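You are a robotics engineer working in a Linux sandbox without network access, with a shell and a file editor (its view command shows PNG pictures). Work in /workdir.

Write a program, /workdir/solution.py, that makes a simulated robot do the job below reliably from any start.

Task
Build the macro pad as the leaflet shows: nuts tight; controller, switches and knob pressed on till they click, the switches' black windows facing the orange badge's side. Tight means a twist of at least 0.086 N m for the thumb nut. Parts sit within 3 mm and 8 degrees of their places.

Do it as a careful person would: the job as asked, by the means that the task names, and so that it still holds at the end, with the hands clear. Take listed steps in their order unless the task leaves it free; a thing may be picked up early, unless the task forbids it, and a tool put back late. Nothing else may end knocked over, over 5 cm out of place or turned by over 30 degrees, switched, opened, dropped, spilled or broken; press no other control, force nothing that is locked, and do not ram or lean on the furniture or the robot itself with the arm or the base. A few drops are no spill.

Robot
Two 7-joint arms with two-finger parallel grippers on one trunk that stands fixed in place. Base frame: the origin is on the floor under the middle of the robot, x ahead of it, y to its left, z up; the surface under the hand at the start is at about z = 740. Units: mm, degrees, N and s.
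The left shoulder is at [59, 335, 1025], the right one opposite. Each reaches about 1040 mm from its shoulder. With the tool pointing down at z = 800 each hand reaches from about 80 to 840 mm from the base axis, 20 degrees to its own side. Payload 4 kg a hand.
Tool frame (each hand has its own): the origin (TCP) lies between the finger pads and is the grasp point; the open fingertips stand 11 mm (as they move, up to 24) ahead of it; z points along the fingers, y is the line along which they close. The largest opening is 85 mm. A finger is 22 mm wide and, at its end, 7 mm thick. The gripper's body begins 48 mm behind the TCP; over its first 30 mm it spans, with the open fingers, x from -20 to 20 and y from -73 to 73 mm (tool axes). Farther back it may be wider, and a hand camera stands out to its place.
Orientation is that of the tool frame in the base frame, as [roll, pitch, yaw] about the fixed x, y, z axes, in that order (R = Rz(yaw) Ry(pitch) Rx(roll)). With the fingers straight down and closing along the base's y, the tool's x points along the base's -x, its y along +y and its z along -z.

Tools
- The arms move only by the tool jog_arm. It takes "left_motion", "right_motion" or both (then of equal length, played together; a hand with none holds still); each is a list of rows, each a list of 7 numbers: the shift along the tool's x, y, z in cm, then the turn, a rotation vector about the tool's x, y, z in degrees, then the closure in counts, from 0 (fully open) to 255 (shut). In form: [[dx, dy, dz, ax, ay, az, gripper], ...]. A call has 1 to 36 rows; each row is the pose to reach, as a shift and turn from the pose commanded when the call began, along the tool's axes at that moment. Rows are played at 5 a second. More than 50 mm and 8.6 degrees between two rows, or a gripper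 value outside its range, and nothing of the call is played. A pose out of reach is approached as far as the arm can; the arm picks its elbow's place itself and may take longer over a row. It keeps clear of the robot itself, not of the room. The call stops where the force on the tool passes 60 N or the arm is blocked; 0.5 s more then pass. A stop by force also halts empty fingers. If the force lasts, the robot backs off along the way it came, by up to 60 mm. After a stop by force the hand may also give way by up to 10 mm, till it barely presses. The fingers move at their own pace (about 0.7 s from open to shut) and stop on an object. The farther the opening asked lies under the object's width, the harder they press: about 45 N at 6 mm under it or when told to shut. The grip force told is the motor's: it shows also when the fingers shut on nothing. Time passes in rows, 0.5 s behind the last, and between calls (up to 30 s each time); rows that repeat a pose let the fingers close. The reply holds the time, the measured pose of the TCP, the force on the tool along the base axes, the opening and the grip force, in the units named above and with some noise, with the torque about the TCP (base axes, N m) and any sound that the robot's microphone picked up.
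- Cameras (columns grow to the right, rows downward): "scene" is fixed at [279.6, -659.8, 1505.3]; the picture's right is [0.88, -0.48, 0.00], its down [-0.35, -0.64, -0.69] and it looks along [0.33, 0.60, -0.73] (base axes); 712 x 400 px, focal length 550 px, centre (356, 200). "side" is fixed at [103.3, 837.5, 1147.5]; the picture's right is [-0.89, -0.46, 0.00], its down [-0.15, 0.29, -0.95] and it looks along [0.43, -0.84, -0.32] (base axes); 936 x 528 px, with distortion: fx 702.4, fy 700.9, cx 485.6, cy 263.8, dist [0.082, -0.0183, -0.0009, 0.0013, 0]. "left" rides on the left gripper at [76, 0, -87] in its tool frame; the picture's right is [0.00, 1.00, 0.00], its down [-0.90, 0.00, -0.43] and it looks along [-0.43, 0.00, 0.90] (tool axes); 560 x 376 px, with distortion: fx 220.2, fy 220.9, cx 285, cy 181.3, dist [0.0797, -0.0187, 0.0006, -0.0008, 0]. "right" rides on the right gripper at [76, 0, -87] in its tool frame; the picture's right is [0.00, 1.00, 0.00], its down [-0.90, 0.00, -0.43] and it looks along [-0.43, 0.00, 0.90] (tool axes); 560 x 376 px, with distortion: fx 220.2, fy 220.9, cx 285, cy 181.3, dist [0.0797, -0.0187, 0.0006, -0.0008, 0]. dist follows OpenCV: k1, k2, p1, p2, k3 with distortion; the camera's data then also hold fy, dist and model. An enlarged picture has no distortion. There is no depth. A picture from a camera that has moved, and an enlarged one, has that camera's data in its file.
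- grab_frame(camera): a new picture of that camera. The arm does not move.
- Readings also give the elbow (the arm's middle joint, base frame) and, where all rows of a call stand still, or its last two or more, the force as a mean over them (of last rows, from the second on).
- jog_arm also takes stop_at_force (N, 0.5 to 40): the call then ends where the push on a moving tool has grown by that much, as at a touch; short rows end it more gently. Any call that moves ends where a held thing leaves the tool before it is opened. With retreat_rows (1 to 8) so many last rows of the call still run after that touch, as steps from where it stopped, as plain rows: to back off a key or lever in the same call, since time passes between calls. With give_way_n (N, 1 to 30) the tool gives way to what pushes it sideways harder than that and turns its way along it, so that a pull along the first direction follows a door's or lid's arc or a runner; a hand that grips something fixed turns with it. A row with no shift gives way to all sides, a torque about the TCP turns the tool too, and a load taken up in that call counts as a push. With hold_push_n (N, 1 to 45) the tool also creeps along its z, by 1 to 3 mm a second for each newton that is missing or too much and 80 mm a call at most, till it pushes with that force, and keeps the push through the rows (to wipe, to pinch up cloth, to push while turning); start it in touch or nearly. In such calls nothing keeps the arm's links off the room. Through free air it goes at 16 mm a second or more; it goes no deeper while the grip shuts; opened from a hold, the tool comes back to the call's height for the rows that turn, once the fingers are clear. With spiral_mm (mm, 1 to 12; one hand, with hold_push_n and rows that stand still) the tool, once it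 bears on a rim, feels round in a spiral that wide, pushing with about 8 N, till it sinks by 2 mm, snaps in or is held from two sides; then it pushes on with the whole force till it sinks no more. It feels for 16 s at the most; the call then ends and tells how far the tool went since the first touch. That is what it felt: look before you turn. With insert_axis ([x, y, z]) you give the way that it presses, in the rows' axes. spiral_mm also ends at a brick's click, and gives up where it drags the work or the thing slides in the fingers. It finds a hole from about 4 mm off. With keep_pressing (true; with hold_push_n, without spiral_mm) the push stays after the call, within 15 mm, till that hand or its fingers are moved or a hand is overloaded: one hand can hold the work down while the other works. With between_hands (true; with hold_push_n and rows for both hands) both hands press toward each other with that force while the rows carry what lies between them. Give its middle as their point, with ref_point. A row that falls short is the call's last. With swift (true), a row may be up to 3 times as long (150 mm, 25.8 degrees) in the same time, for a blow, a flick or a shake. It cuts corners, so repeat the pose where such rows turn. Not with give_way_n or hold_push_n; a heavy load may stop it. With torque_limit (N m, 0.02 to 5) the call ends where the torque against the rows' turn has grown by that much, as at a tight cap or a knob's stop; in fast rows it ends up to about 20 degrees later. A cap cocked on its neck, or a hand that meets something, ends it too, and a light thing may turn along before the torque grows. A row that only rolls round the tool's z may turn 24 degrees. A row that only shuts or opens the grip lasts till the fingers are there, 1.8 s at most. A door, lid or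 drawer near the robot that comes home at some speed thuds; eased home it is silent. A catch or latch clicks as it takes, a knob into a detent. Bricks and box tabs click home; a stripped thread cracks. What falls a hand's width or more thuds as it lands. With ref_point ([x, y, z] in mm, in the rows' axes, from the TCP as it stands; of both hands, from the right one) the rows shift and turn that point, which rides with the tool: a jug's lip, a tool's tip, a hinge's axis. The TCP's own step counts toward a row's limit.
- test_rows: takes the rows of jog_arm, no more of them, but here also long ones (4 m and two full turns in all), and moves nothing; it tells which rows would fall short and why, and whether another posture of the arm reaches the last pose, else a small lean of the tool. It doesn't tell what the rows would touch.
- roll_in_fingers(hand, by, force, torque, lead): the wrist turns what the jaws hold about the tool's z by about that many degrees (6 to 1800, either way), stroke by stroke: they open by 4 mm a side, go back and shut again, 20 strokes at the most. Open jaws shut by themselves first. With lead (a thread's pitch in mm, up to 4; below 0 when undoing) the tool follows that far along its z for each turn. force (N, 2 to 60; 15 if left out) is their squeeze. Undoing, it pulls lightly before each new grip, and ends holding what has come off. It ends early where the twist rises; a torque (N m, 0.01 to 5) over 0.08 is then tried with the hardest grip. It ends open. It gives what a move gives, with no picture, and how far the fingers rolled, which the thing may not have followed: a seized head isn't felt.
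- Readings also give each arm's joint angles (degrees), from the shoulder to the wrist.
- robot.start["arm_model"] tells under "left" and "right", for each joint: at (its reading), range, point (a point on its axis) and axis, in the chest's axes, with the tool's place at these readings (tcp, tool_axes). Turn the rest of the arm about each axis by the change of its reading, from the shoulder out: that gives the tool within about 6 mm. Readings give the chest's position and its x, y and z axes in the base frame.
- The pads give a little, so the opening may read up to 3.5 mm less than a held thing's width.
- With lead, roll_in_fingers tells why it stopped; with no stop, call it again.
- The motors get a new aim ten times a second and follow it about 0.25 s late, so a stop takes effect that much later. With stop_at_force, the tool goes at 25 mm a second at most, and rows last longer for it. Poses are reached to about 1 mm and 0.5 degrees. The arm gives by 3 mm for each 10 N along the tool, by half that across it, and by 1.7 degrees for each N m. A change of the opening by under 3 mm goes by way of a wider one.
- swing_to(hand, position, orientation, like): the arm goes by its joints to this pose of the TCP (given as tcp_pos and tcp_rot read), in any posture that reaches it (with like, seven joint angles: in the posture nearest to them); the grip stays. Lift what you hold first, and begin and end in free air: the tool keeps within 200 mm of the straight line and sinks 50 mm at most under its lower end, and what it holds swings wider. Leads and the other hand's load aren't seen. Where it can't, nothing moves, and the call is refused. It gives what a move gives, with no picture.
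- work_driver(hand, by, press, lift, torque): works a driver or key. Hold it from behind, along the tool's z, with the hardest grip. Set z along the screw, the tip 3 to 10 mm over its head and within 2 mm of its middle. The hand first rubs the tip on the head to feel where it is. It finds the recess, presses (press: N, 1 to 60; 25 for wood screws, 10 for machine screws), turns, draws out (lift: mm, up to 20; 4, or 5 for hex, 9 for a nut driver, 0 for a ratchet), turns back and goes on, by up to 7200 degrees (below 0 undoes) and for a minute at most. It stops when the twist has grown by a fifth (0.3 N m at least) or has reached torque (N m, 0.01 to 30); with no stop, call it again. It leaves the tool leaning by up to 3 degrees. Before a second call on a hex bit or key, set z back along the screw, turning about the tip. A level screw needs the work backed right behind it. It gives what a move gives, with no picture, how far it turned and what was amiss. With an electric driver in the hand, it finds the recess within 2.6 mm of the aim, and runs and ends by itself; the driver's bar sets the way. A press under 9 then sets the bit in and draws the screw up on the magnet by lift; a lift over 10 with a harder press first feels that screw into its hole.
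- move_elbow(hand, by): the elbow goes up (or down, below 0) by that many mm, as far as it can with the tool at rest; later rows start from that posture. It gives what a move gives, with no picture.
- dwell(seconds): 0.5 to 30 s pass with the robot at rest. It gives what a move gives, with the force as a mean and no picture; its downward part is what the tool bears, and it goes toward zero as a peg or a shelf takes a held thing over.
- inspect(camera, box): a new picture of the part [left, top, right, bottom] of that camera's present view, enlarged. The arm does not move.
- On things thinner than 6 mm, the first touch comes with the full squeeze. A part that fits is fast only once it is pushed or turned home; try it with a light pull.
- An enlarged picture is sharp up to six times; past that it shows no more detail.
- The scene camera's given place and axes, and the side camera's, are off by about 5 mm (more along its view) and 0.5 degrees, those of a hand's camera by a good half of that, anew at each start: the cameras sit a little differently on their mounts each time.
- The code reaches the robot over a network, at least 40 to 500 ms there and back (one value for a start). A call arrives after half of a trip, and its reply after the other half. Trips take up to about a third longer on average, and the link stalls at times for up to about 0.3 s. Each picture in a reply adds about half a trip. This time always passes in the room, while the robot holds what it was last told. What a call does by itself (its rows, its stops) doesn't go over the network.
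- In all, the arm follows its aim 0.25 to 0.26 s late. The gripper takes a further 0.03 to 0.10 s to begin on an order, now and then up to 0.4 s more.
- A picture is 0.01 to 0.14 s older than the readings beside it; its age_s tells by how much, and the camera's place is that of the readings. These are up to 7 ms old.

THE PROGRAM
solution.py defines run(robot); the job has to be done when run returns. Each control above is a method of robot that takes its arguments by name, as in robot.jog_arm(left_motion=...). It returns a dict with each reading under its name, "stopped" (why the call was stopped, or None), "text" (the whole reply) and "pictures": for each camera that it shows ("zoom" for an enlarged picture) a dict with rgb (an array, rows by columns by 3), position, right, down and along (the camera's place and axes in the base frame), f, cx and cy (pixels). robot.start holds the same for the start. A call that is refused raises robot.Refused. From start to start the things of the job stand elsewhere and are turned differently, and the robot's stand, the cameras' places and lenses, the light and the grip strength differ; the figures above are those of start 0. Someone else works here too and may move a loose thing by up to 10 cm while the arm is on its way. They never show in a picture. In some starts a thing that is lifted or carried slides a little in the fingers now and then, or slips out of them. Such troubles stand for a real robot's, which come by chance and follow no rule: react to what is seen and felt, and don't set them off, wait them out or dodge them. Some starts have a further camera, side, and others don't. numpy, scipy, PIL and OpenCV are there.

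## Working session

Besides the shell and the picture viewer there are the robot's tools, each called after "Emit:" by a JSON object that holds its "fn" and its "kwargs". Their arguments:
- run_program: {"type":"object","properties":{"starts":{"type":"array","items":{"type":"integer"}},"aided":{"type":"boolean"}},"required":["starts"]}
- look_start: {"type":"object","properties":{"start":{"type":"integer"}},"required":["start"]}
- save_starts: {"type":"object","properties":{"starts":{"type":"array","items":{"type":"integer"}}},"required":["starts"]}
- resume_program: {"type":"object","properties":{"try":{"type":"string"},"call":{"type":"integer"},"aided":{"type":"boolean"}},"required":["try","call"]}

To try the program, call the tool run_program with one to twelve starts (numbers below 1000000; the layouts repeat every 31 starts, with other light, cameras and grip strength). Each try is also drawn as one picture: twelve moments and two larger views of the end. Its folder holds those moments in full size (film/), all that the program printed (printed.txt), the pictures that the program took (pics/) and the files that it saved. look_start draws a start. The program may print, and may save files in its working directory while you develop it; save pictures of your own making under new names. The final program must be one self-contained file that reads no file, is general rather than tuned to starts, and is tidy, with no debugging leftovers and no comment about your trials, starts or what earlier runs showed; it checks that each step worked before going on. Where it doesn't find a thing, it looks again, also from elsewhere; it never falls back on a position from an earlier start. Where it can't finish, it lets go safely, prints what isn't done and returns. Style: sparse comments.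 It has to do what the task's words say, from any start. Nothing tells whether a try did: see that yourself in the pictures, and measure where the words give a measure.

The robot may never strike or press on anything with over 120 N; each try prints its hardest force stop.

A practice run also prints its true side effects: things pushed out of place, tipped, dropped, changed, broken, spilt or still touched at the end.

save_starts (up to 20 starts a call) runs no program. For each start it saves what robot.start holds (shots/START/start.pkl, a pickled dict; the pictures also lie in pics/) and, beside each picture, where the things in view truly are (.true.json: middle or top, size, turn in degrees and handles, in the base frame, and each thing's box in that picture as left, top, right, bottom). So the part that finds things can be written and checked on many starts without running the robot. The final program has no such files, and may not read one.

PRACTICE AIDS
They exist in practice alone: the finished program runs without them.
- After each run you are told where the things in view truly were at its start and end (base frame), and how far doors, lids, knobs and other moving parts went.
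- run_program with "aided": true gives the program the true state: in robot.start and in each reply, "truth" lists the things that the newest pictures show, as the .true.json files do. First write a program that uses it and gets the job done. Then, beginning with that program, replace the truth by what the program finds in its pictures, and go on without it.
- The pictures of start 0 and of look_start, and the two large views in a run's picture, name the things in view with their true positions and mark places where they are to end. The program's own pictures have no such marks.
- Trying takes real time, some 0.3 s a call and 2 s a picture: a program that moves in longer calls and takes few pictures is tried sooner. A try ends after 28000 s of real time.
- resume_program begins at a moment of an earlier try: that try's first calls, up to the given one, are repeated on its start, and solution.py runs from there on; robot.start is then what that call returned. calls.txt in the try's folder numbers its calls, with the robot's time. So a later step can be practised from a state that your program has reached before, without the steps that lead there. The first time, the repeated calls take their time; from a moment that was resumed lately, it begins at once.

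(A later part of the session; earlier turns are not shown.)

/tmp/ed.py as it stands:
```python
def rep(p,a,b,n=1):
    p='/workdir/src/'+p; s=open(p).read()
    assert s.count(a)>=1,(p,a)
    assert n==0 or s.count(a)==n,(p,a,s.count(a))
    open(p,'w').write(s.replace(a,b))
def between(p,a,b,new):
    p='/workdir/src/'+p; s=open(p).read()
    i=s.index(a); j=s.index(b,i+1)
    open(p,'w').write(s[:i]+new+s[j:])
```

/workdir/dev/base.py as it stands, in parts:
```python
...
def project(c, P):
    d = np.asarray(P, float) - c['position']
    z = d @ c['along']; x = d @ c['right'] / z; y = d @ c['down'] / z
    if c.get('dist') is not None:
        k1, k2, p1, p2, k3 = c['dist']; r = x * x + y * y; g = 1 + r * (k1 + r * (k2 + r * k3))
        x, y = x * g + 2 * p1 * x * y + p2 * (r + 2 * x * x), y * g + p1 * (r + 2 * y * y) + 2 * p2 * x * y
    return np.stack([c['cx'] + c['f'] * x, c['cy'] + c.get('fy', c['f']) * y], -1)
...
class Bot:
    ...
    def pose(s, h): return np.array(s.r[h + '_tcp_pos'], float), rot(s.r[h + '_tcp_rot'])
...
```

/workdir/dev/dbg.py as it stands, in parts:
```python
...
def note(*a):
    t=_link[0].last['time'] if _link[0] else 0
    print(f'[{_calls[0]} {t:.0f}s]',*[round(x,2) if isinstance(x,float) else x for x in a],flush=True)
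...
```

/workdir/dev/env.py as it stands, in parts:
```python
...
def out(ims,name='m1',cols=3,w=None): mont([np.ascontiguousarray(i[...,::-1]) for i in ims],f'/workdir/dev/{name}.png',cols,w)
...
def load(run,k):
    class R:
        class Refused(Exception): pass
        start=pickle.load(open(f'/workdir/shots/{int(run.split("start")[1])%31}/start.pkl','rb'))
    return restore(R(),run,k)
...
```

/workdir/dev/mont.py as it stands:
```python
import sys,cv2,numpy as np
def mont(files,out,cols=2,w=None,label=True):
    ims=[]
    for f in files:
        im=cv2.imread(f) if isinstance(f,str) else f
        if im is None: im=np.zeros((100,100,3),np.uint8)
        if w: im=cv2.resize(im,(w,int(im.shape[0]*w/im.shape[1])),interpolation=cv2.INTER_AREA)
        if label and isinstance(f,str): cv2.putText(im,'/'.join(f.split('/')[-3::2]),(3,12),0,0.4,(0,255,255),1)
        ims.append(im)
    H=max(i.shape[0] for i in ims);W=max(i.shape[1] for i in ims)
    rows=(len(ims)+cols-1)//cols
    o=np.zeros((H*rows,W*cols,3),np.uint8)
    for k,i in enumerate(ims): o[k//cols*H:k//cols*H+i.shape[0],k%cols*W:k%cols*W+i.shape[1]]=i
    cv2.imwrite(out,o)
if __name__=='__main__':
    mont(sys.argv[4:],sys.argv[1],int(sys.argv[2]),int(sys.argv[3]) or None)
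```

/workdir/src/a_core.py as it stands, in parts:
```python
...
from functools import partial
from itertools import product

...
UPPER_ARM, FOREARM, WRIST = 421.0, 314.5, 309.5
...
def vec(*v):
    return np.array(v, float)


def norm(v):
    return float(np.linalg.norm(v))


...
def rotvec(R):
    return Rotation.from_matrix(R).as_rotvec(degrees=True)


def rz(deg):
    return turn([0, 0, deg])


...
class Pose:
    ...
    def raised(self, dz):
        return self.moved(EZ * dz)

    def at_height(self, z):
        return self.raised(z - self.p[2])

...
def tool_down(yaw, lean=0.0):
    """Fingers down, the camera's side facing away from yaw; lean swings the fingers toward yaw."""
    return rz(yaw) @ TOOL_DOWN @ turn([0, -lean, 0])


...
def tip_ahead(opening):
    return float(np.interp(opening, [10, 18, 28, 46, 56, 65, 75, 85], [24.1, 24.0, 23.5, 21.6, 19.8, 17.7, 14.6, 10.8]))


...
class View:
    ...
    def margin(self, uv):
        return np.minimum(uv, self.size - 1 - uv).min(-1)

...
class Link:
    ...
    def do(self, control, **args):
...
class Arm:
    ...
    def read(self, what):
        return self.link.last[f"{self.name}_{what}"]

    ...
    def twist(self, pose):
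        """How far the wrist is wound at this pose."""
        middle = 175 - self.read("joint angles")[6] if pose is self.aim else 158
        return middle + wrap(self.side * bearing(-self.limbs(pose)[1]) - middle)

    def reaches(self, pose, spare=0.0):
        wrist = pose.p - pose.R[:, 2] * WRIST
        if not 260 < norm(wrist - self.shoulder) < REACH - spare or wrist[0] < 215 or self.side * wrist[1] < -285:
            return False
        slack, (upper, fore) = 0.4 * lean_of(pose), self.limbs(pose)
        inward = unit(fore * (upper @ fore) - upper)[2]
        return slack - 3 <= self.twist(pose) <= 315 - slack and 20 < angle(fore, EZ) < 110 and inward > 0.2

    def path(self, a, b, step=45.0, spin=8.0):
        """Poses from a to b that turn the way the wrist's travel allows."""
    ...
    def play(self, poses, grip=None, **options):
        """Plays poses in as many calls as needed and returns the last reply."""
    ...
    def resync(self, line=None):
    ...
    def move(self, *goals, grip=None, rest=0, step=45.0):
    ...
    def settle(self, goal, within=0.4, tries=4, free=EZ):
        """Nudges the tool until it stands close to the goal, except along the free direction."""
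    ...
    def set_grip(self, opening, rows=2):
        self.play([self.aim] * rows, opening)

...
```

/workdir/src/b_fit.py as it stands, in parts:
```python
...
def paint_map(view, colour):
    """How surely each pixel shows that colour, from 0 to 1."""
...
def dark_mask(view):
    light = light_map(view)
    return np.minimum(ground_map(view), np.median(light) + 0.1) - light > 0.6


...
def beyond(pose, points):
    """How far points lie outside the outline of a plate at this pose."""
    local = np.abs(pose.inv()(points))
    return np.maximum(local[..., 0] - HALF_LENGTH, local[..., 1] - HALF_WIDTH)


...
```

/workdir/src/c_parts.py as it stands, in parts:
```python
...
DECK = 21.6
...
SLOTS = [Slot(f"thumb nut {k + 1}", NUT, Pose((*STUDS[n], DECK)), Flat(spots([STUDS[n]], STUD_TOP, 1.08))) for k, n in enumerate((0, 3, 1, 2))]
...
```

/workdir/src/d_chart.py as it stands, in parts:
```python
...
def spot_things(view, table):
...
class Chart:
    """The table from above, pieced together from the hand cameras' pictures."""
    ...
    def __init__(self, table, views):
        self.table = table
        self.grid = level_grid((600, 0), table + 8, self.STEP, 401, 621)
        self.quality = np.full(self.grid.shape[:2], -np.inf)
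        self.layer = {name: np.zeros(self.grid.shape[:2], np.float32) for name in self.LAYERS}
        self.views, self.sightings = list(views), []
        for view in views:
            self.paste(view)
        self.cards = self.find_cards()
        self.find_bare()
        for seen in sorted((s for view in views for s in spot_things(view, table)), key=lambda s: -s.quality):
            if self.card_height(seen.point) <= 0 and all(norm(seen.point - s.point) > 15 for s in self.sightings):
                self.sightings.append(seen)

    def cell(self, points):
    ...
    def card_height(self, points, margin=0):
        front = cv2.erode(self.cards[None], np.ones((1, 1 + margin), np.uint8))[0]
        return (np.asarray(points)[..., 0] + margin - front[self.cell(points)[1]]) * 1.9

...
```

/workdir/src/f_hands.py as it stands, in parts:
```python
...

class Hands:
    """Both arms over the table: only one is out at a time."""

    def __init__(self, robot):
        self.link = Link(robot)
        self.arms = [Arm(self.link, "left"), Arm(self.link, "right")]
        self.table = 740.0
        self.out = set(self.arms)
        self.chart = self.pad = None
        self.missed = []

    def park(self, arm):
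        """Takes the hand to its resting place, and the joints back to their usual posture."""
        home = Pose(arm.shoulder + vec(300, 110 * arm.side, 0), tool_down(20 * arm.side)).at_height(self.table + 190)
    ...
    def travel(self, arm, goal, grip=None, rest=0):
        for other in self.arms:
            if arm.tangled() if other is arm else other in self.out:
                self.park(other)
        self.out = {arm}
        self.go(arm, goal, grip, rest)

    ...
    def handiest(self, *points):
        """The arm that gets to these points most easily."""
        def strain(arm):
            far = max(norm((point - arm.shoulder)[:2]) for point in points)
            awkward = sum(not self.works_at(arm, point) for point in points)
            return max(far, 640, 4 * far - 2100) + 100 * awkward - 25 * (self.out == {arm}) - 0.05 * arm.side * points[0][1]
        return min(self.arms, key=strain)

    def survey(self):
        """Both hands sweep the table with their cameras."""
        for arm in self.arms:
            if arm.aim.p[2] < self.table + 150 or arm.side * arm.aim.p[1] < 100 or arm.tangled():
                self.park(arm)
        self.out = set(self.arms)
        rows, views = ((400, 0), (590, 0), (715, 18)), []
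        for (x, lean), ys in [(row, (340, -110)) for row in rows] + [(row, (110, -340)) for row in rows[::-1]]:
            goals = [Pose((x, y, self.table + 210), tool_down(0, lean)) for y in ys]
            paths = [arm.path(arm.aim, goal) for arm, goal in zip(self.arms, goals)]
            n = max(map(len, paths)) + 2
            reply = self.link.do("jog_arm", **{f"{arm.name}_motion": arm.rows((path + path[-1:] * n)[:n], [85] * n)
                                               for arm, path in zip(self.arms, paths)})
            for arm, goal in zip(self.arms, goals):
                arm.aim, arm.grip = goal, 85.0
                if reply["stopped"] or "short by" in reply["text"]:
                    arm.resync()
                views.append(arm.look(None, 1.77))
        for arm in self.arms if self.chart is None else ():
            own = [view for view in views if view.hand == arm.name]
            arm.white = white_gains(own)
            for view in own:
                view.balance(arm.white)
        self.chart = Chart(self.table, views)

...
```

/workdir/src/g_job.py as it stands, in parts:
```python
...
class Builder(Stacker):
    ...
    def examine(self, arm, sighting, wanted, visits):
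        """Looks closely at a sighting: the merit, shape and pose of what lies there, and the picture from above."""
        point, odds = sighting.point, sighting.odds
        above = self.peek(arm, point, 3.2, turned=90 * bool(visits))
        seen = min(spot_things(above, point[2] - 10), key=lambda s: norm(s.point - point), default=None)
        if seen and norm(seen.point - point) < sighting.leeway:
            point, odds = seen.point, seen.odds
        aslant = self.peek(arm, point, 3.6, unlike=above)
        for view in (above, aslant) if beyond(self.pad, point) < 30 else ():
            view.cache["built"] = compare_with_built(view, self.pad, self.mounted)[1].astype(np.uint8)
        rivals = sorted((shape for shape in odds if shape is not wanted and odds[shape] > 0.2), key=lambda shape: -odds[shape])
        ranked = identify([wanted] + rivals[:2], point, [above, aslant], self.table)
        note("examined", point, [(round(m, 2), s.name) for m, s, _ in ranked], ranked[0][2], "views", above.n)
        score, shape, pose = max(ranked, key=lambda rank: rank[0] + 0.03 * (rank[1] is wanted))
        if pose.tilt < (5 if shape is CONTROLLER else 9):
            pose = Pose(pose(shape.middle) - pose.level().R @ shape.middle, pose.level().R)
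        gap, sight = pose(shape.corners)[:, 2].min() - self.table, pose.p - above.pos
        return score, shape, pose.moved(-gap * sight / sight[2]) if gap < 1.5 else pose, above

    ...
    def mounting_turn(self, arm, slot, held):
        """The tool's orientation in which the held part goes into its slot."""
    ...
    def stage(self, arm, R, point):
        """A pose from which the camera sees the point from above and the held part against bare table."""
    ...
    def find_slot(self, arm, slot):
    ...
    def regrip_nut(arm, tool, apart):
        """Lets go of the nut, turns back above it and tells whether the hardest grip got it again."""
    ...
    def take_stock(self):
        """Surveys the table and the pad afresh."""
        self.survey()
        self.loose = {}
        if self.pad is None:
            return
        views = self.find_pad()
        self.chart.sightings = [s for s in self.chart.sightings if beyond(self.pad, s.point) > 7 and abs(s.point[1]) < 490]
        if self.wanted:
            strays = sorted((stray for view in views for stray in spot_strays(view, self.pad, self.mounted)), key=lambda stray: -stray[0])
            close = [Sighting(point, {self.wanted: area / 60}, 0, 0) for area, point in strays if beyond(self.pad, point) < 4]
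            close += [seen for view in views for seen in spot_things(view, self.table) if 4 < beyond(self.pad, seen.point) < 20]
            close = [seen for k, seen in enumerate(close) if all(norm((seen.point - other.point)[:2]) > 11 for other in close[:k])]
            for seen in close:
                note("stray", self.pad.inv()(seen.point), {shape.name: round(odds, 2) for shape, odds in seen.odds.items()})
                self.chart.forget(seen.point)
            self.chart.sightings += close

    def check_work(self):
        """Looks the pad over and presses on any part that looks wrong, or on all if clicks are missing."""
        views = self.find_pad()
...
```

```bash
cd /workdir && for s in 14 6 8 15; do echo == $s; grep -B2 -E "\] twist" runs/033_start$s/printed.txt | sed 's/(right hand)//; s/(left hand)//; s/the torque grew by the amount asked; the commanded pose is now the measured one/TQ/' | cut -c1-130; done
```

```text
== 14
[223 402s] stroke [486.  135.  791.8] [1.3 1.  0.8] 15.8 29.0 -135 stopped in row 29 : TQ
[228 416s] tightened 40.8 [485.6 133.4 790.5] [-0.3  0.   0.6] 15.6 25 stopped in row 14 : TQ
[229 418s] twist 0.03 
--
[263 543s] stroke [318.6 155.6 789.8] [-0.9 -1.2  1.3] 15.5 27.4 -131 stopped in row 29 : TQ
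[268 555s] tightened 40.5 [319.  155.6 788.1] [-1.2 -0.3 -0.1] 16.0 17 stopped in row 9 : TQ
[269 557s] twist 0.05 
--
[315 696s] stroke [482.8 172.1 791.5] [-0.7  1.8  0.5] 15.6 24.8 -113 stopped in row 30 : TQ
[320 710s] tightened 40.2 [483.1 170.9 791. ] [ 0.4  1.  -0.8] 15.2 27 stopped in row 14 : TQ
[321 712s] twist 0.02 
--
[354 821s] stroke [320.5 128.6 788.4] [-0.3  0.9  0.2] 15.3 27.1 -115 stopped in row 30 : TQ
[359 831s] tightened 40.4 [320.7 128.2 788.9] [-0.8 -0.1  1. ] 15.6 7 stopped in row 4 : TQ
[360 833s] twist 0.04 
== 6
[205 388s] stroke [436.7 208.8 792.9] [-0.9 -0.5  1. ] 16.2 27.1 -133 stopped in row 29 : TQ
[210 402s] tightened 29.1 [437.2 208.8 789.6] [-0.2 -0.2  0.5] 15.5 19 stopped in row 11 : TQ
[211 404s] twist 0.02 
--
[244 520s] stroke [415.7  44.5 789. ] [-0.7  0.3  0.3] 15.6 25.2 143 stopped in row 8 : TQ
[249 535s] tightened 28.8 [414.5  44.6 788.6] [0.3 0.9 0. ] 15.4 22 stopped in row 12 : TQ
[250 537s] twist 0.07 
--
[285 673s] stroke [401.2 206.8 790.9] [ 0.1  0.6 -0.9] 16.0 26.3 -126 stopped in row 29 : TQ
[290 688s] tightened 28.8 [399.5 207.7 791.5] [ 0.6 -0.1  0.8] 15.6 23 stopped in row 13 : TQ
[291 690s] twist 0.04 
--
[326 818s] stroke [444.2  44.9 790. ] [-1.  -0.2 -0.7] 15.6 27.7 -134 stopped in row 29 : TQ
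[331 831s] tightened 28.7 [444.4  45.9 789.3] [ 0.2 -0.1 -0.5] 15.5 20 stopped in row 11 : TQ
[332 833s] twist -0.02 
== 8
[246 422s] stroke [548.8   4.1 789.9] [-0.1  0.3  0.9] 15.7 23.0 -137 stopped in row 29 : TQ
[251 439s] tightened 22.9 [548.1   3.  790.6] [ 0.2  0.2 -0.6] 15.4 48 stopped in row 25 : TQ
[252 441s] twist 0.07 
--
[287 559s] stroke [385.5  40.  788.3] [-0.5 -0.5 -0.3] 16.1 23.1 143 stopped in row 8 : TQ
[292 573s] tightened 22.9 [384.8  39.3 788.8] [-0.9  0.2 -0.4] 15.8 31 stopped in row 17 : TQ
[293 575s] twist 0.03 
--
[328 703s] stroke [549.2  41.8 790.5] [1.6 0.8 0.6] 15.9 22.3 -124 stopped in row 29 : TQ
[333 715s] tightened 22.5 [549.8  41.3 791.1] [ 0.3  0.  -0.5] 15.5 15 stopped in row 9 : TQ
[334 717s] twist 0.08 
--
[377 857s] stroke [384.8  10.3 790.1] [-0.2  0.1  0.6] 16.1 23.1 -125 stopped in row 29 : TQ
[382 872s] tightened 23.2 [385.2  10.  788.3] [-0.3  0.2  1. ] 15.5 28 stopped in row 16 : TQ
[383 874s] twist 0.05 
== 15
[299 516s] stroke [555.   80.3 790.5] [-0.2 -1.2 -0.5] 15.5 24.6 -92 stopped in row 30 : TQ
[304 527s] tightened 26.3 [554.5  81.4 790.7] [ 0.1 -0.3 -0.2] 15.5 21 stopped in row 12 : TQ
[305 529s] twist 0.05 
--
[336 639s] stroke [533.6 -83.5 790.3] [0.  0.2 0.1] 15.6 23.7 143 stopped in row 8 : TQ
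[341 652s] tightened 26.3 [533.4 -85.8 788.6] [-1.7  0.6  0.2] 15.8 24 stopped in row 13 : TQ
[342 654s] twist 0.03 
--
[375 774s] stroke [516.3  76.1 792.9] [-1.3  0.4  0. ] 15.7 23.0 -125 stopped in row 29 : TQ
[380 788s] tightened 26.8 [515.8  76.4 791. ] [-0.7  0.1  0.5] 15.5 22 stopped in row 12 : TQ
[381 790s] twist 0.0 
--
[456 977s] stroke [563.8 -86.  791. ] [-0.6  0.6 -0.1] 16.0 26.6 5 stopped in row 2 : TQ
[461 985s] tightened 27.2 [564.5 -86.  788.5] [ 1.3 -0.4 -0.4] 16.2 12 stopped in row 8 : TQ
[462 986s] twist 0.07 
```

```bash
cd /workdir && cat > /tmp/a.py <<'E'
exec(open('/workdir/dev/env.py').read())
job=load('033_start8',25)
ch=job.chart
ims=[]
p=vec(770,-251,750)
for v in ch.views:
    if v.margin(v.project(p))>0:
        print(v.hand,v.pos,v.project(p),[(s.point,round(s.quality,2),{k.name[0]:round(float(o),2) for k,o in s.odds.items()}) for s in spot_things(v,ch.table) if norm(s.point-p)<25])
        ims+= [v.rgb, np.dstack([paint_map(v,'red')*255,dark_mask(v)*128,dark_mask(v)*0]).astype(np.uint8)]
out(ims,cols=2)
E
python3 /tmp/a.py; sed -n 1,140p src/b_fit.py
```

```text
right [ 614.76 -109.34 1014.43] [ 91.41 226.73] [(array([ 770.11, -253.36,  749.7 ]), np.float64(0.33), {'c': 0.7, 'y': 0.0, 'g': 0.0, 'k': 1.0})]
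right [ 612.96 -340.21 1014.12] [400.03 228.12] [(array([ 769.81, -250.37,  749.7 ]), np.float64(0.44), {'k': 1.0, 'y': 0.0, 'g': 0.0}), (array([ 769.99, -263.01,  749.7 ]), np.float64(0.46), {'c': 0.1, 'y': 0.23, 'g': 0.23})]


# ---------------------------------------------------------------- shapes, and fitting them to pictures

AIR, PAINT, DARK, BRIGHT, HIDDEN, PIT, FACE = range(7)
BY_COLOUR, BY_LIGHT, BY_ANY = range(3)
HALF_LENGTH, HALF_WIDTH = 92.0, 28.0
HUES = {"yellow": (24, 6), "lemon": (26, 4.5), "brass": (22, 7), "green": (66, 11), "red": (-2, 7),
        "orange": (11, 5), "board": (72, 10)}


def paint_map(view, colour):
    """How surely each pixel shows that colour, from 0 to 1."""
    if colour not in view.cache:
        rgb = blur(view.rgb.astype(np.float32), 0.6)
        if colour == "blue":
            excess = np.log(rgb + 12) @ np.float32([-0.5, -0.5, 1]) - 0.09
            paint = np.clip(1.2 * excess / np.maximum(cv2.dilate(excess, np.ones((21, 21), np.uint8)), 0.16), 0, 1)
        else:
            hue = cv2.cvtColor(rgb, cv2.COLOR_RGB2HSV)[..., 0] / 2
            top = rgb.max(2)
            vivid = (top - rgb.min(2)) / (top + 12)
            middle, width = HUES[colour]
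            paint = np.clip((vivid - 0.22) / 0.16, 0, 1) * np.clip(2 - np.abs(wrap(hue - middle, 180)) / width, 0, 1)
        view.cache[colour] = (np.maximum(paint, glare_map(view)) if colour == "brass" else paint).astype(np.float32)
    return view.cache[colour]


def pixels_per_mm(view):
    return view.f[0] / max(view.pos[2] - 750, 90)


def ground_map(view):
    """The light of the surface round each pixel, without the small things on it."""
    if "ground" not in view.cache:
        light = light_map(view)
        scale = 0.5 / pixels_per_mm(view)
        small = cv2.resize(np.clip(light * 45, 0, 255).astype(np.uint8), None, fx=scale, fy=scale, interpolation=cv2.INTER_AREA)
        view.cache["ground"] = cv2.resize(cv2.medianBlur(small, 23).astype(np.float32) / 45, light.shape[::-1])
    return view.cache["ground"]


def glare_map(view):
    """Small things that shine so brightly that they have lost their colour."""
    light = light_map(view)
    side = 2 * int(10 * pixels_per_mm(view)) + 1
    wide = cv2.morphologyEx(light, cv2.MORPH_OPEN, np.ones((side, side), np.uint8))
    return np.clip((light - np.maximum(wide, ground_map(view)) - 0.13) / 0.12, 0, 1) * np.clip((view.rgb[..., 0] - 205.0) / 25, 0, 1)


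def light_map(view):
    if "light" not in view.cache:
        view.cache["light"] = np.log(blur(view.rgb.astype(np.float32).mean(2), 0.6) + 12)
    return view.cache["light"]


def edge_map(view):
    if "edge" not in view.cache:
        scale = pixels_per_mm(view)
        rgb = np.log(blur(view.rgb.astype(np.float32), 0.8 * scale) + 12)
        edge = np.hypot(cv2.Sobel(rgb, -1, 1, 0), cv2.Sobel(rgb, -1, 0, 1)).max(2) * scale / 8
        view.cache["edge"] = cv2.dilate(edge, disc(int(0.7 * scale + 0.5)))
    return view.cache["edge"]


def dark_mask(view):
    light = light_map(view)
    return np.minimum(ground_map(view), np.median(light) + 0.1) - light > 0.6


def layers(view, colour):
    key = ("layers", colour)
    if key not in view.cache:
        paint = paint_map(view, colour) if colour else np.zeros_like(light_map(view))
        view.cache[key] = np.dstack([paint, light_map(view), np.sqrt(view.rgb.astype(np.float32).max(2))])
    return view.cache[key]


def box(x, y, z):
    x, y = ((-a, a) if np.isscalar(a) else a for a in (x, y))
    return np.array([[a, b, c] for a in x for b in y for c in z], float)


def tapered(*levels, cut=0.0):
    """Rectangles (half x, half y, z) above one another, with their corners cut."""
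    return np.array([[sx * (x - a), sy * (y - cut + a), z] for x, y, z in levels
                     for sx in (-1, 1) for sy in (-1, 1) for a in {0.0, cut}])


def drum(*levels, at=(0, 0), sides=24):
    t = np.arange(sides) * 2 * np.pi / sides
    return np.array([[at[0] + r * math.cos(a), at[1] + r * math.sin(a), z] for r, z in levels for a in t])


def dot(radius, z, shade):
    return drum((radius, z - 0.01), (radius, z + 0.01), sides=24 if radius > 4 else 12), shade


class Solid:
    """A convex body."""

    def __init__(self, corners, shade):
        self.corners, self.shade = corners, shade
        hull = ConvexHull(corners)
        self.planes, face = np.unique(hull.equations.round(4) + 0.0, axis=0, return_inverse=True)
        face = face.ravel()
        self.edges = [(corners[np.delete(hull.simplices[i], k)], face[i], face[j])
                      for i, around in enumerate(hull.neighbors) for k, j in enumerate(around) if i < j and face[i] != face[j]]

    def entry(self, eye, rays):
        """Where rays from the eye enter, in lengths of the ray; inf for a miss."""
        slope = rays @ self.planes[:, :3].T
        t = -(self.planes[:, :3] @ eye + self.planes[:, 3]) / np.where(np.abs(slope) < 1e-9, 1e-9, slope)
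        enter, leave = np.where(slope < 0, t, 0).max(1), np.where(slope >= 0, t, np.inf).min(1)
        return np.where(enter < leave, enter, np.inf)


class Shape:
    """A small part, made of convex bodies; folds is how many turns about its z look nearly alike.

    A recess that tells such turns apart is given by its normal, points in it and points round it."""

    def __init__(self, name, colour, folds, hold, *solids, recess=None):
        self.name, self.colour, self.folds, self.hold, self.recess = name, colour, folds, hold, recess
        self.round = folds > 4
        self.solids = [Solid(*s) for s in solids]
        self.corners = np.vstack([s.corners for s in self.solids])
        self.middle = (self.corners.min(0) + self.corners.max(0)) / 2
        self.radius = float(np.linalg.norm(self.corners - self.middle, axis=1).max())
        marks = []
        for solid in self.solids:
            for (a, b), i, j in solid.edges:
                n = int(round(norm(b - a) / 1.3))
                marks += [[a + (b - a) * (k + 0.5) / n, unit(b - a), solid.planes[i, :3], solid.planes[j, :3]] for k in range(n)]
        self.marks = np.array(marks)

    def cast(self, eye, points):
        t = np.array([s.entry(eye, points - eye) for s in self.solids])
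        return np.where(np.isinf(t.min(0)), AIR, np.array([s.shade for s in self.solids])[t.argmin(0)]), t.min(0)
```

View /workdir/dev/m1.png

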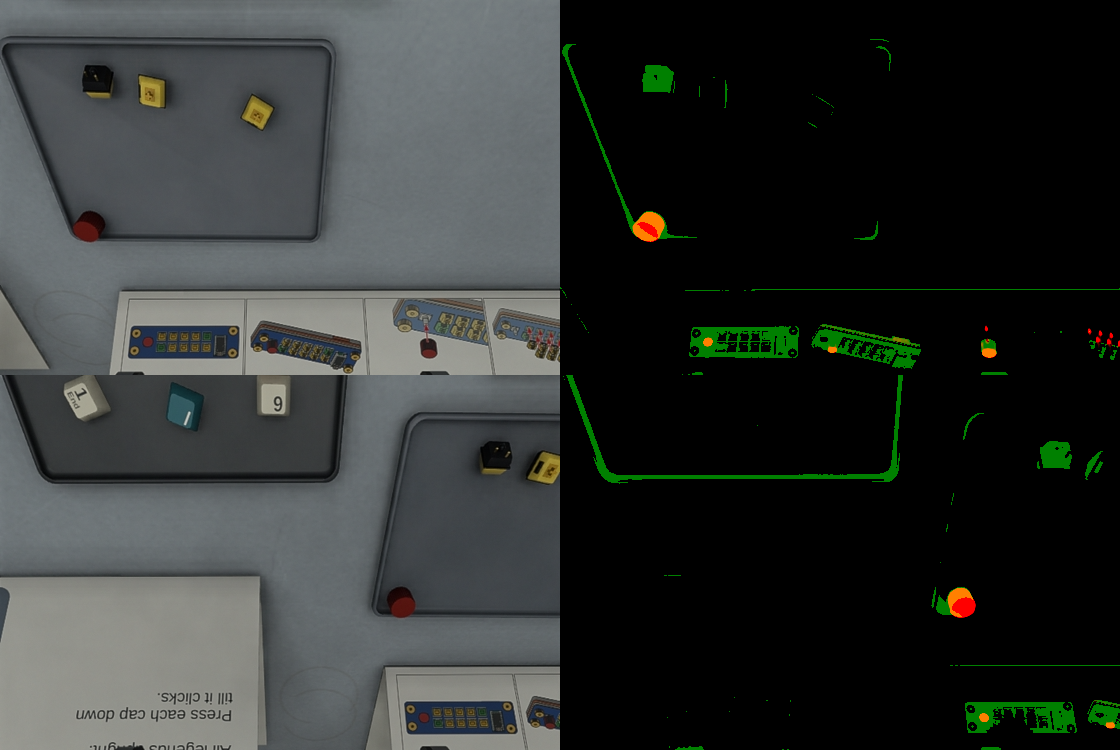

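```bash
cd /workdir && cat dev/ed.py && cat > /tmp/e.py <<'E'
import sys; sys.path.insert(0,'/workdir/dev'); from ed import *
rep('d_chart','''            if self.card_height(seen.point) <= 0 and all(norm(seen.point - s.point) > 15 for s in self.sightings):
                self.sightings.append(seen)
''','''            self.enter(seen)

    def enter(self, seen):
        """Adds a sighting; beside a better one, only as a second guess at what lies there."""
        twins = [s for s in self.sightings if norm(seen.point - s.point) < 15]
        if twins:
            seen.odds = {shape: odds / 3 for shape, odds in seen.odds.items()
                         if odds > 0.5 and all(s.odds.get(shape, 0) < odds / 4 for s in twins)}
        if seen.odds and self.card_height(seen.point) <= 0:
            self.sightings.append(seen)
''')
rep('f_hands','''        self.missed = []

    def park''','''        self.missed = []
        self.shifts = cycle([(0, 0), (0, 0), (-30, 30), (0, -30), (-15, 15), (-45, -15)])

    def park''')
rep('f_hands','''"""Both hands sweep the table with their cameras."""''','''"""Both hands sweep the table with their cameras, from somewhat other places each time."""''')
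rep('f_hands','''        rows, views = ((400, 0), (590, 0), (715, 18)), []
''','''        dx, dy = next(self.shifts)
        rows, views = ((400 - dx, 0), (590 + dx, 0), (715 + dx, 18)), []
''')
rep('f_hands','''Pose((x, y, self.table + 210)''','''Pose((x, y + dy, self.table + 210)''')
rep('a_core','from itertools import product','from itertools import cycle, product')
rep('g_job','''key=lambda s: norm(s.point - point), default=None)''','''key=lambda s: norm(s.point - point) - 8 * s.odds.get(wanted, 0), default=None)''')
rep('g_job','''            self.chart.sightings += close
''','''            self.chart.sightings += close
            for seen in self.chart.sightings:
                seen.odds[self.wanted] = max(seen.odds.get(self.wanted, 0), 0.04)
''')
E
python3 /tmp/e.py; cat > /tmp/a.py <<'E'
exec(open('/workdir/dev/env.py').read())
job=load('033_start8',25)
for dx,dy in [(0, 0), (-30, 30), (0, -30), (-15, 15), (-45, -15)]:
    rows=((400 - dx, 0), (590 + dx, 0), (715 + dx, 18))
    print(dx,dy,[[ (int(arm.reaches(q)),round(norm(q.p-q.R[:,2]*WRIST-arm.shoulder)),round(arm.twist(q))) for arm,y in zip(job.arms,ys) for q in [Pose((x,y+dy,950),tool_down(0,lean))]] for (x,lean),ys in [(row, (340, -110)) for row in rows] + [(row, (110, -340)) for row in rows[::-1]]])
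import glob
for f in sorted(glob.glob('/workdir/runs/03[0-3]_start*/chart_10.pkl')):
    run=f.split('/')[-2]
    job=load(run,10); n=len(job.chart.sightings)
    ch=Chart(job.table,job.chart.views)
    extra_=[(s.point.round()[:2],{k.name[0]:round(float(o),2) for k,o in s.odds.items()}) for k,s in enumerate(ch.sightings) if any(norm(s.point-t.point)<15 for t in ch.sightings[:k]) and beyond(job.pad,s.point)>7]
    print(run,n,extra_)
E
python3 /tmp/a.py
```

```text
def rep(p,a,b,n=1):
    p='/workdir/src/'+p.replace('.py','')+'.py'; s=open(p).read()
    assert s.count(a)>=1,(p,a)
    assert n==0 or s.count(a)==n,(p,a,s.count(a))
    open(p,'w').write(s.replace(a,b))
def between(p,a,b,new):
    p='/workdir/src/'+p.replace('.py','')+'.py'; s=open(p).read()
    i=s.index(a); j=s.index(b,i+1)
    open(p,'w').write(s[:i]+new+s[j:])
0 0 [[(1, 414, -1), (1, 471, 33)], [(1, 581, -1), (1, 623, 23)], [(0, 602, -1), (1, 643, 25)], [(1, 642, 25), (0, 602, -1)], [(1, 623, 23), (1, 581, -1)], [(1, 471, 33), (1, 414, -1)]]
-30 30 [[(0, 440, -5), (1, 508, 35)], [(0, 554, -4), (1, 609, 27)], [(0, 575, -5), (1, 628, 30)], [(1, 606, 24), (0, 575, 3)], [(1, 587, 21), (1, 554, 3)], [(1, 480, 28), (1, 440, 4)]]
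0 -30 [[(1, 415, 4), (1, 458, 30)], [(1, 581, 3), (1, 613, 20)], [(0, 602, 3), (1, 633, 22)], [(1, 654, 27), (0, 603, -4)], [(1, 634, 26), (0, 582, -4)], [(1, 486, 37), (0, 415, -6)]]
-15 15 [[(0, 427, -3), (1, 490, 34)], [(1, 567, -2), (1, 616, 25)], [(0, 588, -3), (1, 635, 27)], [(1, 624, 24), (0, 588, 1)], [(1, 604, 22), (1, 567, 1)], [(1, 475, 30), (1, 427, 2)]]
-45 -15 [[(1, 452, 1), (1, 498, 29)], [(1, 540, 1), (1, 579, 23)], [(0, 560, 1), (1, 598, 26)], [(1, 609, 29), (0, 561, -3)], [(1, 591, 26), (1, 540, -2)], [(1, 511, 32), (1, 452, -3)]]
030_start11 20 []
030_start3 19 [(array([494.,  33.]), {'t': 0.21})]
030_start7 16 [(array([493., -61.]), {'t': 0.26})]
030_start9 17 [(array([466.,  75.]), {'t': 0.28})]
032_start0 17 []
032_start14 20 []
032_start4 18 [(array([ 672., -278.]), {'c': 0.27})]
032_start7 16 [(array([493., -62.]), {'t': 0.25})]
033_start14 20 []
033_start15 18 [(array([ 462., -180.]), {'t': 0.28})]
033_start6 16 [(array([ 448., -143.]), {'t': 0.3})]
033_start8 19 [(array([ 770., -250.]), {'k': 0.33}), (array([ 770., -253.]), {'c': 0.2})]
```

```bash
cd /workdir && cat > /tmp/e.py <<'E'
import sys; sys.path.insert(0,'/workdir/dev'); from ed import *
rep('f_hands','''        self.shifts = cycle([(0, 0), (0, 0), (-30, 30), (0, -30), (-15, 15), (-45, -15)])
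''','''        self.surveys = 0
''')
rep('f_hands','''        dx, dy = next(self.shifts)
        rows, views = ((400 - dx, 0), (590 + dx, 0), (715 + dx, 18)), []
        for (x, lean), ys in [(row, (340, -110)) for row in rows] + [(row, (110, -340)) for row in rows[::-1]]:
''','''        dx, dy = SURVEY_SHIFTS[self.surveys % len(SURVEY_SHIFTS)]
        self.surveys += 1
        rows, outer, inner, views = ((400 - dx, 0), (590 - dx, 0), (715 - dx / 2, 18)), 340 - dy, 110 + dy, []
        for (x, lean), ys in [(row, (outer, -inner)) for row in rows] + [(row, (inner, -outer)) for row in rows[::-1]]:
''')
rep('f_hands','''Pose((x, y + dy, self.table + 210)''','''Pose((x, y, self.table + 210)''')
rep('f_hands','''class Hands:''','''SURVEY_SHIFTS = [(0, 0), (0, 0), (25, 20), (-20, 10), (40, 35)]


class Hands:''')
rep('a_core','from itertools import cycle, product','from itertools import product')
E
python3 /tmp/e.py
cat >> dev/dbg.py <<'E'

def nut_test(job):
    def turn_of(arm,slot):
        r=job.link.do('grab_frame',camera=arm.name); p=(job.pad@slot.pose).p
        for t in r.get('truth') or []:
            m=t.get('middle') or t.get('top')
            if 'nut' in t['name'] and norm((vec(*m)-p)[:2])<8: return t
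    for slot in SLOTS[:4]:
        try:
            target=job.pad@slot.pose; arm=job.handiest(target.p)
            R=job.mounting_turn(arm,slot,None)
            job.travel(arm,job.stage(arm,R,target.p),85,rest=2)
            target=job.find_slot(arm,slot)
            middle=Pose(target.p,R).at_height(job.table+DECK+(5.5 if slot.pose.p[0]<0 else 3.2)+tip_ahead(0))
            job.travel(arm,middle.raised(16),22); arm.settle(middle)
            note('NUT',slot.name,turn_of(arm,slot))
            for lim in (.088,.11):
                if not job.regrip_nut(arm,middle,22): note('NUT no grip'); break
                r=arm.play([middle@Pose((0,0,0),rz(a)) for a in range(1,31)],torque_limit=lim)
                t=turn_of(arm,slot)
                note('NUT',lim,r['twisted'],'roll',round(rotvec(middle.R.T@arm.pose.R)[2],1),'torque',arm.read('ft_torque')[2],t and t.get('turn',t))
            arm.set_grip(22); arm.move(arm.aim.raised(25))
        except Setback as e: note('NUT trouble',e); arm.resync()
_HOOK={}
_checkpoint=checkpoint
def checkpoint(job,k):
    r=_checkpoint(job,k)
    if k in _HOOK:
        try: _HOOK[k](job)
        except Exception: traceback.print_exc(file=sys.stdout)
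    return r
E
cat shots/0/pics/*left.true.json | head -c 900; echo; grep -rn "truth" dev/e*.py | head -5
```

```text
{"time_s": 0.0, "things": [{"name": "steel base", "centre": [543.0, 10.0, 754.0], "size": [184.0, 56.0, 28.0], "yaw": -90.0, "tilt": 0, "foot_top_z": [740.0, 768.0], "box": [89, 133, 232, 173]}, {"name": "bottom frame", "centre": [635.0, 303.0, 754.0], "size": [184.0, 56.0, 5.0], "yaw": -78.0, "tilt": 0, "foot_top_z": [752.0, 757.0], "box": [299, 184, 420, 233]}, {"name": "pad circuit board", "centre": [552.0, 285.0, 762.0], "size": [184.0, 56.0, 20.0], "yaw": -78.0, "tilt": 0, "foot_top_z": [752.0, 772.0], "box": [289, 129, 420, 189]}, {"name": "spacer frame", "centre": [469.0, 267.0, 754.0], "size": [184.0, 56.0, 4.0], "yaw": -78.0, "tilt": 0, "foot_top_z": [752.0, 756.0], "box": [276, 58, 426, 136]}, {"name": "switch plate", "centre": [718.0, 320.0, 753.0], "size": [184.0, 56.0, 2.0], "yaw": -78.0, "tilt": 0, "foot_top_z": [752.0, 753.0], "box": [308, 227, 417, 269]}, {"name": "thumb 
dev/e1.py:1:def truth_of(robot,name):
dev/e1.py:2:    return [t for t in robot.start['truth'] if t['name']==name]
dev/e1.py:5:    T=robot.start['truth']; best=None
dev/e1.py:15:    job.pad,s=job.measure_sheet(L,BASE,tpose(truth_of(robot,'steel base')[0]).at_height(job.table),(9,9,.05,.02,.02,9))
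dev/e1.py:17:        job.lay_plate(L,sheet,tpose(truth_of(robot,nm)[0]))
```

```bash
cd /workdir && sed -i "s/m=t.get('middle') or t.get('top')/m=t.get('centre') or t.get('top') or (0,0,0)/; s/t and t.get('turn',t))/t and t.get('yaw',t))/" dev/dbg.py && sed -n 140,430p src/b_fit.py
```

```text
    def outline(self, eye):
        """Visible edge points, the way across each toward its weaker side, and what tells the sides apart."""
        at, along, n1, n2 = self.marks.transpose(1, 0, 2)
        sight = unit(at - eye)
        keep = (((sight * n1).sum(1) < 0) | ((sight * n2).sum(1) < 0)) & (np.abs((sight * along).sum(1)) < 0.93)
        at, across = at[keep], unit(np.cross(sight[keep], along[keep]))
        shade, t = self.cast(eye, np.vstack([at - 0.04 * across, at + 0.04 * across, at - 0.45 * across, at + 0.45 * across]))
        (a, b, far_a, far_b), t = shade.reshape(4, -1), t.reshape(4, -1)
        keep = (a != b) & (a == far_a) & (b == far_b) & (a != HIDDEN) & (b != HIDDEN) & (np.abs(t[:2].min(0) - 1) * norm(eye) < 0.5)
        rank = np.array([1, 3, 0, 2, 0, 0, 3])
        across = across * np.where(rank[a] > rank[b], 1, -1)[:, None]
        painted = np.where((a == PIT) | (b == PIT), 0, (rank[a] == 3).astype(int) + (rank[b] == 3))
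        return at[keep], across[keep], np.array([BY_LIGHT, BY_COLOUR, BY_ANY])[painted[keep]]


class Flat:
    """Edges on level faces. Each mark: a point, the way out across the edge, its cue and the height of the wall below it."""

    def __init__(self, marks, colour=None):
        self.marks, self.colour = np.array(marks), colour
        self.middle = vec(0, 0, np.median(self.marks[:, 2]))

    def outline(self, eye):
        at, out = self.marks[:, :3], np.c_[self.marks[:, 3:5], np.zeros(len(self.marks))]
        sight = unit(at - eye)
        keep = (-(sight * out).sum(1) * self.marks[:, 6] < 0.12) & (sight[:, 2] < -0.3)
        across = unit(np.cross(sight, np.cross(EZ, out)))
        across *= np.sign((across * out).sum(1))[:, None]
        return at[keep], across[keep], self.marks[keep, 5].astype(int)


def ring(x, y, r, sides=16):
    return [(vec(x, y) + r * n, n) for n in drum((1, 0), sides=sides)[:, :2]]


def border(x, y, half_x, half_y, corner):
    sides = ((vec(1, 0), half_y, half_x), (vec(-1, 0), half_y, half_x), (vec(0, 1), half_x, half_y), (vec(0, -1), half_x, half_y))
    return [(vec(x, y) + n * out + n[::-1] * s, n) for n, half, out in sides
            for s in np.linspace(corner - half, half - corner, int((half - corner) / 1.5) + 1)]


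def spots(places, z, radius, sides=16):
    """Marks for round spots that are brighter than their surroundings."""
    return [(*p, z, *n, BY_LIGHT, 0) for x, y in places for p, n in ring(x, y, radius, sides)]


class Sheet(Flat):
    """A plate. Each handle: where the fingertips go, the way they close, and the width and top of what they meet."""

    def __init__(self, name, colour, seat, thick, cue, windows=(), holes=(), prints=(), handles=(), bevel=0.0):
        marks = [(*p, thick, *n, cue, thick) for p, n in border(0, 0, HALF_LENGTH - bevel, HALF_WIDTH - bevel, 6 - bevel)]
        for x, y, w, h in windows:
            marks += [(*p, thick, *-n, cue, thick) for p, n in border(x, y, w / 2, h / 2, 1)]
        for x, y in holes:
            marks += [(*p, thick, *-n, BY_LIGHT if prints else cue, thick) for p, n in ring(x, y, 2.4)]
        super().__init__(marks + list(prints), colour)
        self.name, self.seat, self.thick = name, seat, thick
        self.hollow = max([(w / 2, h / 2) for x, y, w, h in windows if w > 50], default=(0, 0))
        self.corners = box(HALF_LENGTH, HALF_WIDTH, (0, thick))
        self.solids = [Solid(self.corners, HIDDEN)]
        across = (0, 12, -12, 22, -22) if thick > 8 else (0, 12, -12, 30, -30, 52, -52, 66, -66)
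        self.handles = [(vec(x, 0, max(0.65 * thick - 4.4, -3.3)), 0, 2 * HALF_WIDTH, thick) for x in across] + list(handles)


def beyond(pose, points):
    """How far points lie outside the outline of a plate at this pose."""
    local = np.abs(pose.inv()(points))
    return np.maximum(local[..., 0] - HALF_LENGTH, local[..., 1] - HALF_WIDTH)


def finger_solids(opening):
    tip, gap = tip_ahead(opening), opening / 2 - 0.8
    return [Solid(corners * vec(1, s, 1), HIDDEN) for s in (-1, 1)
            for corners in (box(12, (gap, gap + 9), (-22, tip + 1)), box(19, (gap - 3, gap + 32), (-60, tip - 36)))
            ] + [Solid(box(21, 60, (-90, -44)), HIDDEN)]


def unblocked(view, points, blockers=()):
    free = view.margin(view.project(points)) > 4
    if view.tool is not None:
        if "fingers" not in view.cache:
            view.cache["fingers"] = finger_solids(view.opening)
        blockers = [*blockers, (view.tool, view.cache["fingers"])]
    for pose, solids in blockers:
        back = pose.inv()
        eye = back(view.pos)
        rays = back(points) - eye
        for solid in solids:
            free &= solid.entry(eye, rays) > 1
    return free


def edge_gaps(shape, pose, view, reach, blockers=()):
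    """For each visible edge point: how far off the picture shows the edge, and how clearly."""
    at, across, cue = shape.outline(pose.inv()(view.pos))
    at, across = pose(at), across @ pose.R.T
    keep = unblocked(view, at, blockers)
    at, across, cue = at[keep], across[keep], cue[keep]
    if not len(at):
        return at, across, np.zeros(0), np.zeros(0)
    pixel = norm(pose(shape.middle) - view.pos) / view.f[0]
    step = max(0.5 * pixel, reach / 14)
    span = max(1, int(round(1.3 * pixel / step)))
    n = int(math.ceil(max(reach, 1.5 * pixel) / step)) + span + 1
    s = np.arange(-n, n + 1) * step
    profile = view.sample(at[:, None] + across[:, None] * s[:, None], layers(view, shape.colour))[0]
    drop = profile[:, :-2 * span] - profile[:, 2 * span:]
    s = s[span:-span]
    cue = cue[:, None]
    shift = np.abs(drop[..., 2])
    clear = np.where(cue == BY_COLOUR, drop[..., 0] / 0.35, np.where(cue == BY_LIGHT, drop[..., 1], np.abs(drop[..., 1])) / 0.16)
    clear = np.maximum(clear, 0)
    sharp = np.where(cue == BY_COLOUR, np.minimum(clear, 1) * (0.5 + shift + 0.3 * clear), np.sqrt(clear * (shift + 0.02)))
    best = (sharp / (sharp + 2.0) * np.exp(-0.5 * (s / (1.2 * s[-1])) ** 2))[:, 1:-1].argmax(1) + 1
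    rows = np.arange(len(at))
    low, mid, high = (sharp[rows, best + k] for k in (-1, 0, 1))
    gap = s[best] + step * np.clip(0.5 * (high - low) / np.maximum(2 * mid - low - high, 1e-6), -1, 1)
    return at, across, gap, np.minimum(clear[rows, best], 1)


def refine(shape, pose, views, reaches=(2.0, 1.2, 0.7, 0.5, 0.4), prior=None, blockers=()):
    """Fits the pose to the pictures. The prior is a pose and its doubts: three in mm, three in degrees, in its own axes."""
    score = 0.0
    for reach in reaches:
        found = [edge_gaps(shape, pose, view, reach, blockers) for view in views]
        at, across, gap, clear = (np.concatenate(part) for part in zip(*found))
        if len(at) < 10:
            return pose, 0.0
        pixel = np.concatenate([np.full(len(f[0]), norm(pose.p - v.pos) / v.f[0]) for f, v in zip(found, views)])
        pivot = pose(shape.middle)
        J = np.c_[across, np.cross(at - pivot, across) * math.pi / 180]
        H0, g0 = np.diag(1 / vec(4, 4, 4, 15, 15, 15) ** 2), np.zeros(6)
        if prior is not None:
            A = np.kron(np.eye(2), prior[0].R.T) / np.asarray(prior[1], float)[:, None]
            H0 = H0 + A.T @ A
            g0 = A.T @ A @ np.r_[prior[0](shape.middle) - pivot, rotvec(prior[0].R @ pose.R.T)]
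        x = np.zeros(6)
        for scale in (reach, reach / 2, reach / 4, reach / 4):
            w = clear / (1 + ((gap - J @ x) / np.maximum(scale, 0.6 * pixel)) ** 2) ** 2 / (0.25 + pixel) ** 2
            x = np.linalg.solve(J.T @ (J * w[:, None]) + H0, J.T @ (w * gap) + g0)
        R = turn(x[3:]) @ pose.R
        pose = Pose(pivot + x[:3] - R @ shape.middle, R)
        score = float(np.mean(clear * np.exp(-0.5 * ((gap - J @ x) / (0.12 + 0.7 * pixel)) ** 2)))
    return pose, score


class Patch:
    """The surroundings of a point as one camera sees them, for comparing with drawn shapes."""

    def __init__(self, view, point, colour, half, step, blockers=()):
        self.view, self.point, self.step = view, point, step
        self.n = int(half / step)
        self.sight = unit(point - view.pos)
        u = unit(np.cross(view.axes[1], self.sight))
        self.axes = np.array([u, np.cross(self.sight, u)])
        s = np.arange(-self.n, self.n + 1) * step
        self.grid = point + s[None, :, None] * self.axes[0] + s[:, None, None] * self.axes[1]
        seen = view.sample(self.grid, layers(view, colour))[0]
        self.free = unblocked(view, self.grid.reshape(-1, 3), blockers).reshape(self.grid.shape[:2])
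        if "built" in view.cache:
            self.free &= view.sample(self.grid, view.cache["built"])[0] == 0
        self.paint, light = seen[..., 0], seen[..., 1]
        rim = np.hypot(*np.meshgrid(s, s)) > 0.75 * half
        around = light[rim & self.free & (self.paint < 0.3)]
        ground = np.percentile(around, 35) if len(around) else light.max()
        self.dark = np.clip((ground - light - 0.12) / np.clip(0.45 * (ground - 3.5), 0.18, 0.5), 0, 1) * (1 - self.paint)
        self.bright = np.clip((light - ground + 0.1) / 0.3, 0, 1)
        pit = np.clip((cv2.morphologyEx(light, cv2.MORPH_CLOSE, disc(int(3.6 / step))) - light - 0.1) / 0.25, 0, 1)
        self.gain = {PAINT: 2 * self.paint - 1, FACE: 2 * self.paint - 1, PIT: 7 * pit - 2,
                     DARK: 1.5 * self.dark - 0.8 - 0.7 * self.paint, BRIGHT: 2 * self.bright - 0.7}
        self.gain = {k: (g * self.free).astype(np.float32) for k, g in self.gain.items()}

    def draw(self, shape, pose, n):
        image = np.zeros((2 * n + 1, 2 * n + 1), np.uint8)
        eye = pose.inv()(self.view.pos)
        distance = norm(self.point - self.view.pos)
        order = sorted(shape.solids, key=lambda s: -abs(s.corners[:, 2].mean() - eye[2]))
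        for solid in order:
            d = pose(solid.corners) - self.view.pos
            uv = d @ self.axes.T * (distance / (d @ self.sight))[:, None] / self.step + n
            cv2.fillConvexPoly(image, cv2.convexHull((uv * 16).astype(np.int32)), solid.shade, shift=4)
        return image

    def fit(self, shape, R):
        """How well the shape, turned by R, fits with its middle at each place of the patch."""
        n = min(int(shape.radius / self.step), self.n - 1)
        image = self.draw(shape, Pose(self.point - R @ shape.middle, R), n)
        fit = sum(cv2.matchTemplate(self.gain[k], (image == k).astype(np.float32), cv2.TM_CCORR) for k in self.gain if (image == k).any())
        return fit * self.step ** 2

    def best(self, shape, R):
        fit = self.fit(shape, R)
        row, col = np.unravel_index(fit.argmax(), fit.shape)
        return float(fit[row, col]), self.point + (vec(col, row) - len(fit) // 2) * self.step @ self.axes

    def best_of(self, shape, R, points):
        fit, d = self.fit(shape, R), points - self.view.pos
        uv = d @ self.axes.T * (norm(self.point - self.view.pos) / (d @ self.sight))[:, None] / self.step + len(fit) // 2
        fit = cv2.remap(cv2.dilate(fit, disc(1)), *uv.T[..., None].astype(np.float32), cv2.INTER_LINEAR, borderValue=-200).ravel()
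        return float(fit.max()), points[fit.argmax()]


def agreement(shape, pose, view, blockers=()):
    """From 1, where the picture shows the shape's colours and no more of them, down to 0."""
    patch = Patch(view, pose(shape.middle), shape.colour, shape.radius + 5, 0.4, blockers)
    back = pose.inv()
    shade = shape.cast(back(view.pos), back(patch.grid.reshape(-1, 3)))[0].reshape(patch.free.shape)
    inside = np.isin(shade, (PAINT, DARK, BRIGHT, FACE)) & patch.free
    halo = grow(shade != AIR, 4) & ~grow(shade != AIR, 1) & patch.free
    right = np.choose(shade, [0, patch.paint, np.maximum(patch.dark, 0.4 - patch.paint), patch.bright, 0, 0, patch.paint])
    return float((right[inside].sum() - patch.paint[halo].sum()) / max(inside.sum(), 100))


def attitudes(shape, upright):
    """Orientations to try, about 15 degrees apart."""
    tilts = (15, 30, 50, 72, 90, 110, 125, 140, 160, 180) if shape.folds > 1 else (25, 90, 180)
    for tilt in (0,) if upright else tilts:
        flat = tilt in (0, 180)
        for heading in (0,) if flat else range(0, 360, 15 if shape.folds > 1 else 30):
            for spin in range(0, 360 // shape.folds, 12 if flat else 45):
                yield rz(heading) @ turn([tilt, 0, 0]) @ rz(spin)


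def variants(shape, pose):
    """Poses that look much alike."""
    if shape.folds == 4:
        turns = [rz(90 * k) for k in range(4)]
    else:
        turns = [np.eye(3), turn([180, 0, 0]) if shape.round else rz(180)]
    return [pose @ Pose(shape.middle - R @ shape.middle, R) for R in turns]


def merit(shape, pose, views, blockers=()):
    edges = []
    for view in views:
        _, _, gap, clear = edge_gaps(shape, pose, view, 0.5, blockers)
        edges += list(clear * np.exp(-0.5 * (gap / 0.3) ** 2))
    sharp = 0.5 + (sum(edges) - 0.5 * len(edges)) / (0.6 * len(edges) + 30 * len(views))
    return 0.5 * sharp + 0.5 * float(np.mean([agreement(shape, pose, view, blockers) for view in views]))


def recess_evidence(shape, pose, views):
    """Above zero where the pictures show the shape's recess in its place, below where they show none."""
    evidence = 0.0
    for view in views if shape.recess else ():
        normal, *places = shape.recess
        inside, around = (view.sample(pose(points)[None], light_map(view))[0] for points in places)
        facing = float(pose.R @ unit(normal) @ unit(view.pos - pose(places[0][0])))
        evidence += np.clip((facing - 0.15) / 0.3, 0, 1) * (np.clip((np.median(around) - np.percentile(inside, 25)) / 0.5, 0, 1) - 0.4)
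    return evidence


def recognise(shape, point, views, table, upright):
    """The pose of such a part near the point, from a view from above and a slanted one, and its merit."""
    above, aslant = (Patch(view, point, shape.colour, shape.radius + more, 0.6) for view, more in zip(views, (8, 20)))
    tried = []
    for R in attitudes(shape, upright):
        first, middle = above.best(shape, R)
        heights = table + ((shape.middle - shape.corners) @ R[2]).max() + np.arange(-1.5, 36, 0.7)
        ray = middle - views[0].pos
        second, middle = aslant.best_of(shape, R, views[0].pos + ray * ((heights - views[0].pos[2]) / ray[2])[:, None])
        tried.append((first + second, Pose(middle - R @ shape.middle, R)))
    starts = []
    for _, pose in sorted(tried, key=lambda t: -t[0]):
        if len(starts) < 5 and all(angle(pose.R[:, 2], other.R[:, 2]) > 22 for other in starts):
            starts.append(pose)

    def polish(poses, reaches):
        poses = [refine(shape, pose, views, reaches, (pose, (9, 9, 9, 0.5, 0.5, 30)) if upright else None)[0] for pose in poses]
        sunk = [max(table - 1.5 - pose(shape.corners)[:, 2].min(), 0) for pose in poses]
        return sorted(((merit(shape, pose, views) - 0.03 * depth, pose) for pose, depth in zip(poses, sunk)), key=lambda t: -t[0])

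    rough = polish(starts, (2.0, 1.5, 1.0, 0.6))
    fine = polish([alike for _, pose in rough[:2] for alike in variants(shape, pose)], (1.5, 1.0, 0.6, 0.4))
    score, pose = max(fine, key=lambda fit: fit[0] + 0.12 * recess_evidence(shape, fit[1], views))
    return pose, score


def identify(shapes, point, views, table):
    """Ranks the shapes by how well each explains the thing at the point: (merit, shape, pose)."""
    best = {}
    for upright in (True, False):
        for shape in shapes:
            pose, score = recognise(shape, point, views, table, upright)
            score += 0.04 * upright
            if shape not in best or score > best[shape][0]:
                best[shape] = score, shape, pose
            if score > (0.905 if upright else 0.8):
                return sorted(best.values(), key=lambda t: -t[0])
    return sorted(best.values(), key=lambda t: -t[0])
```

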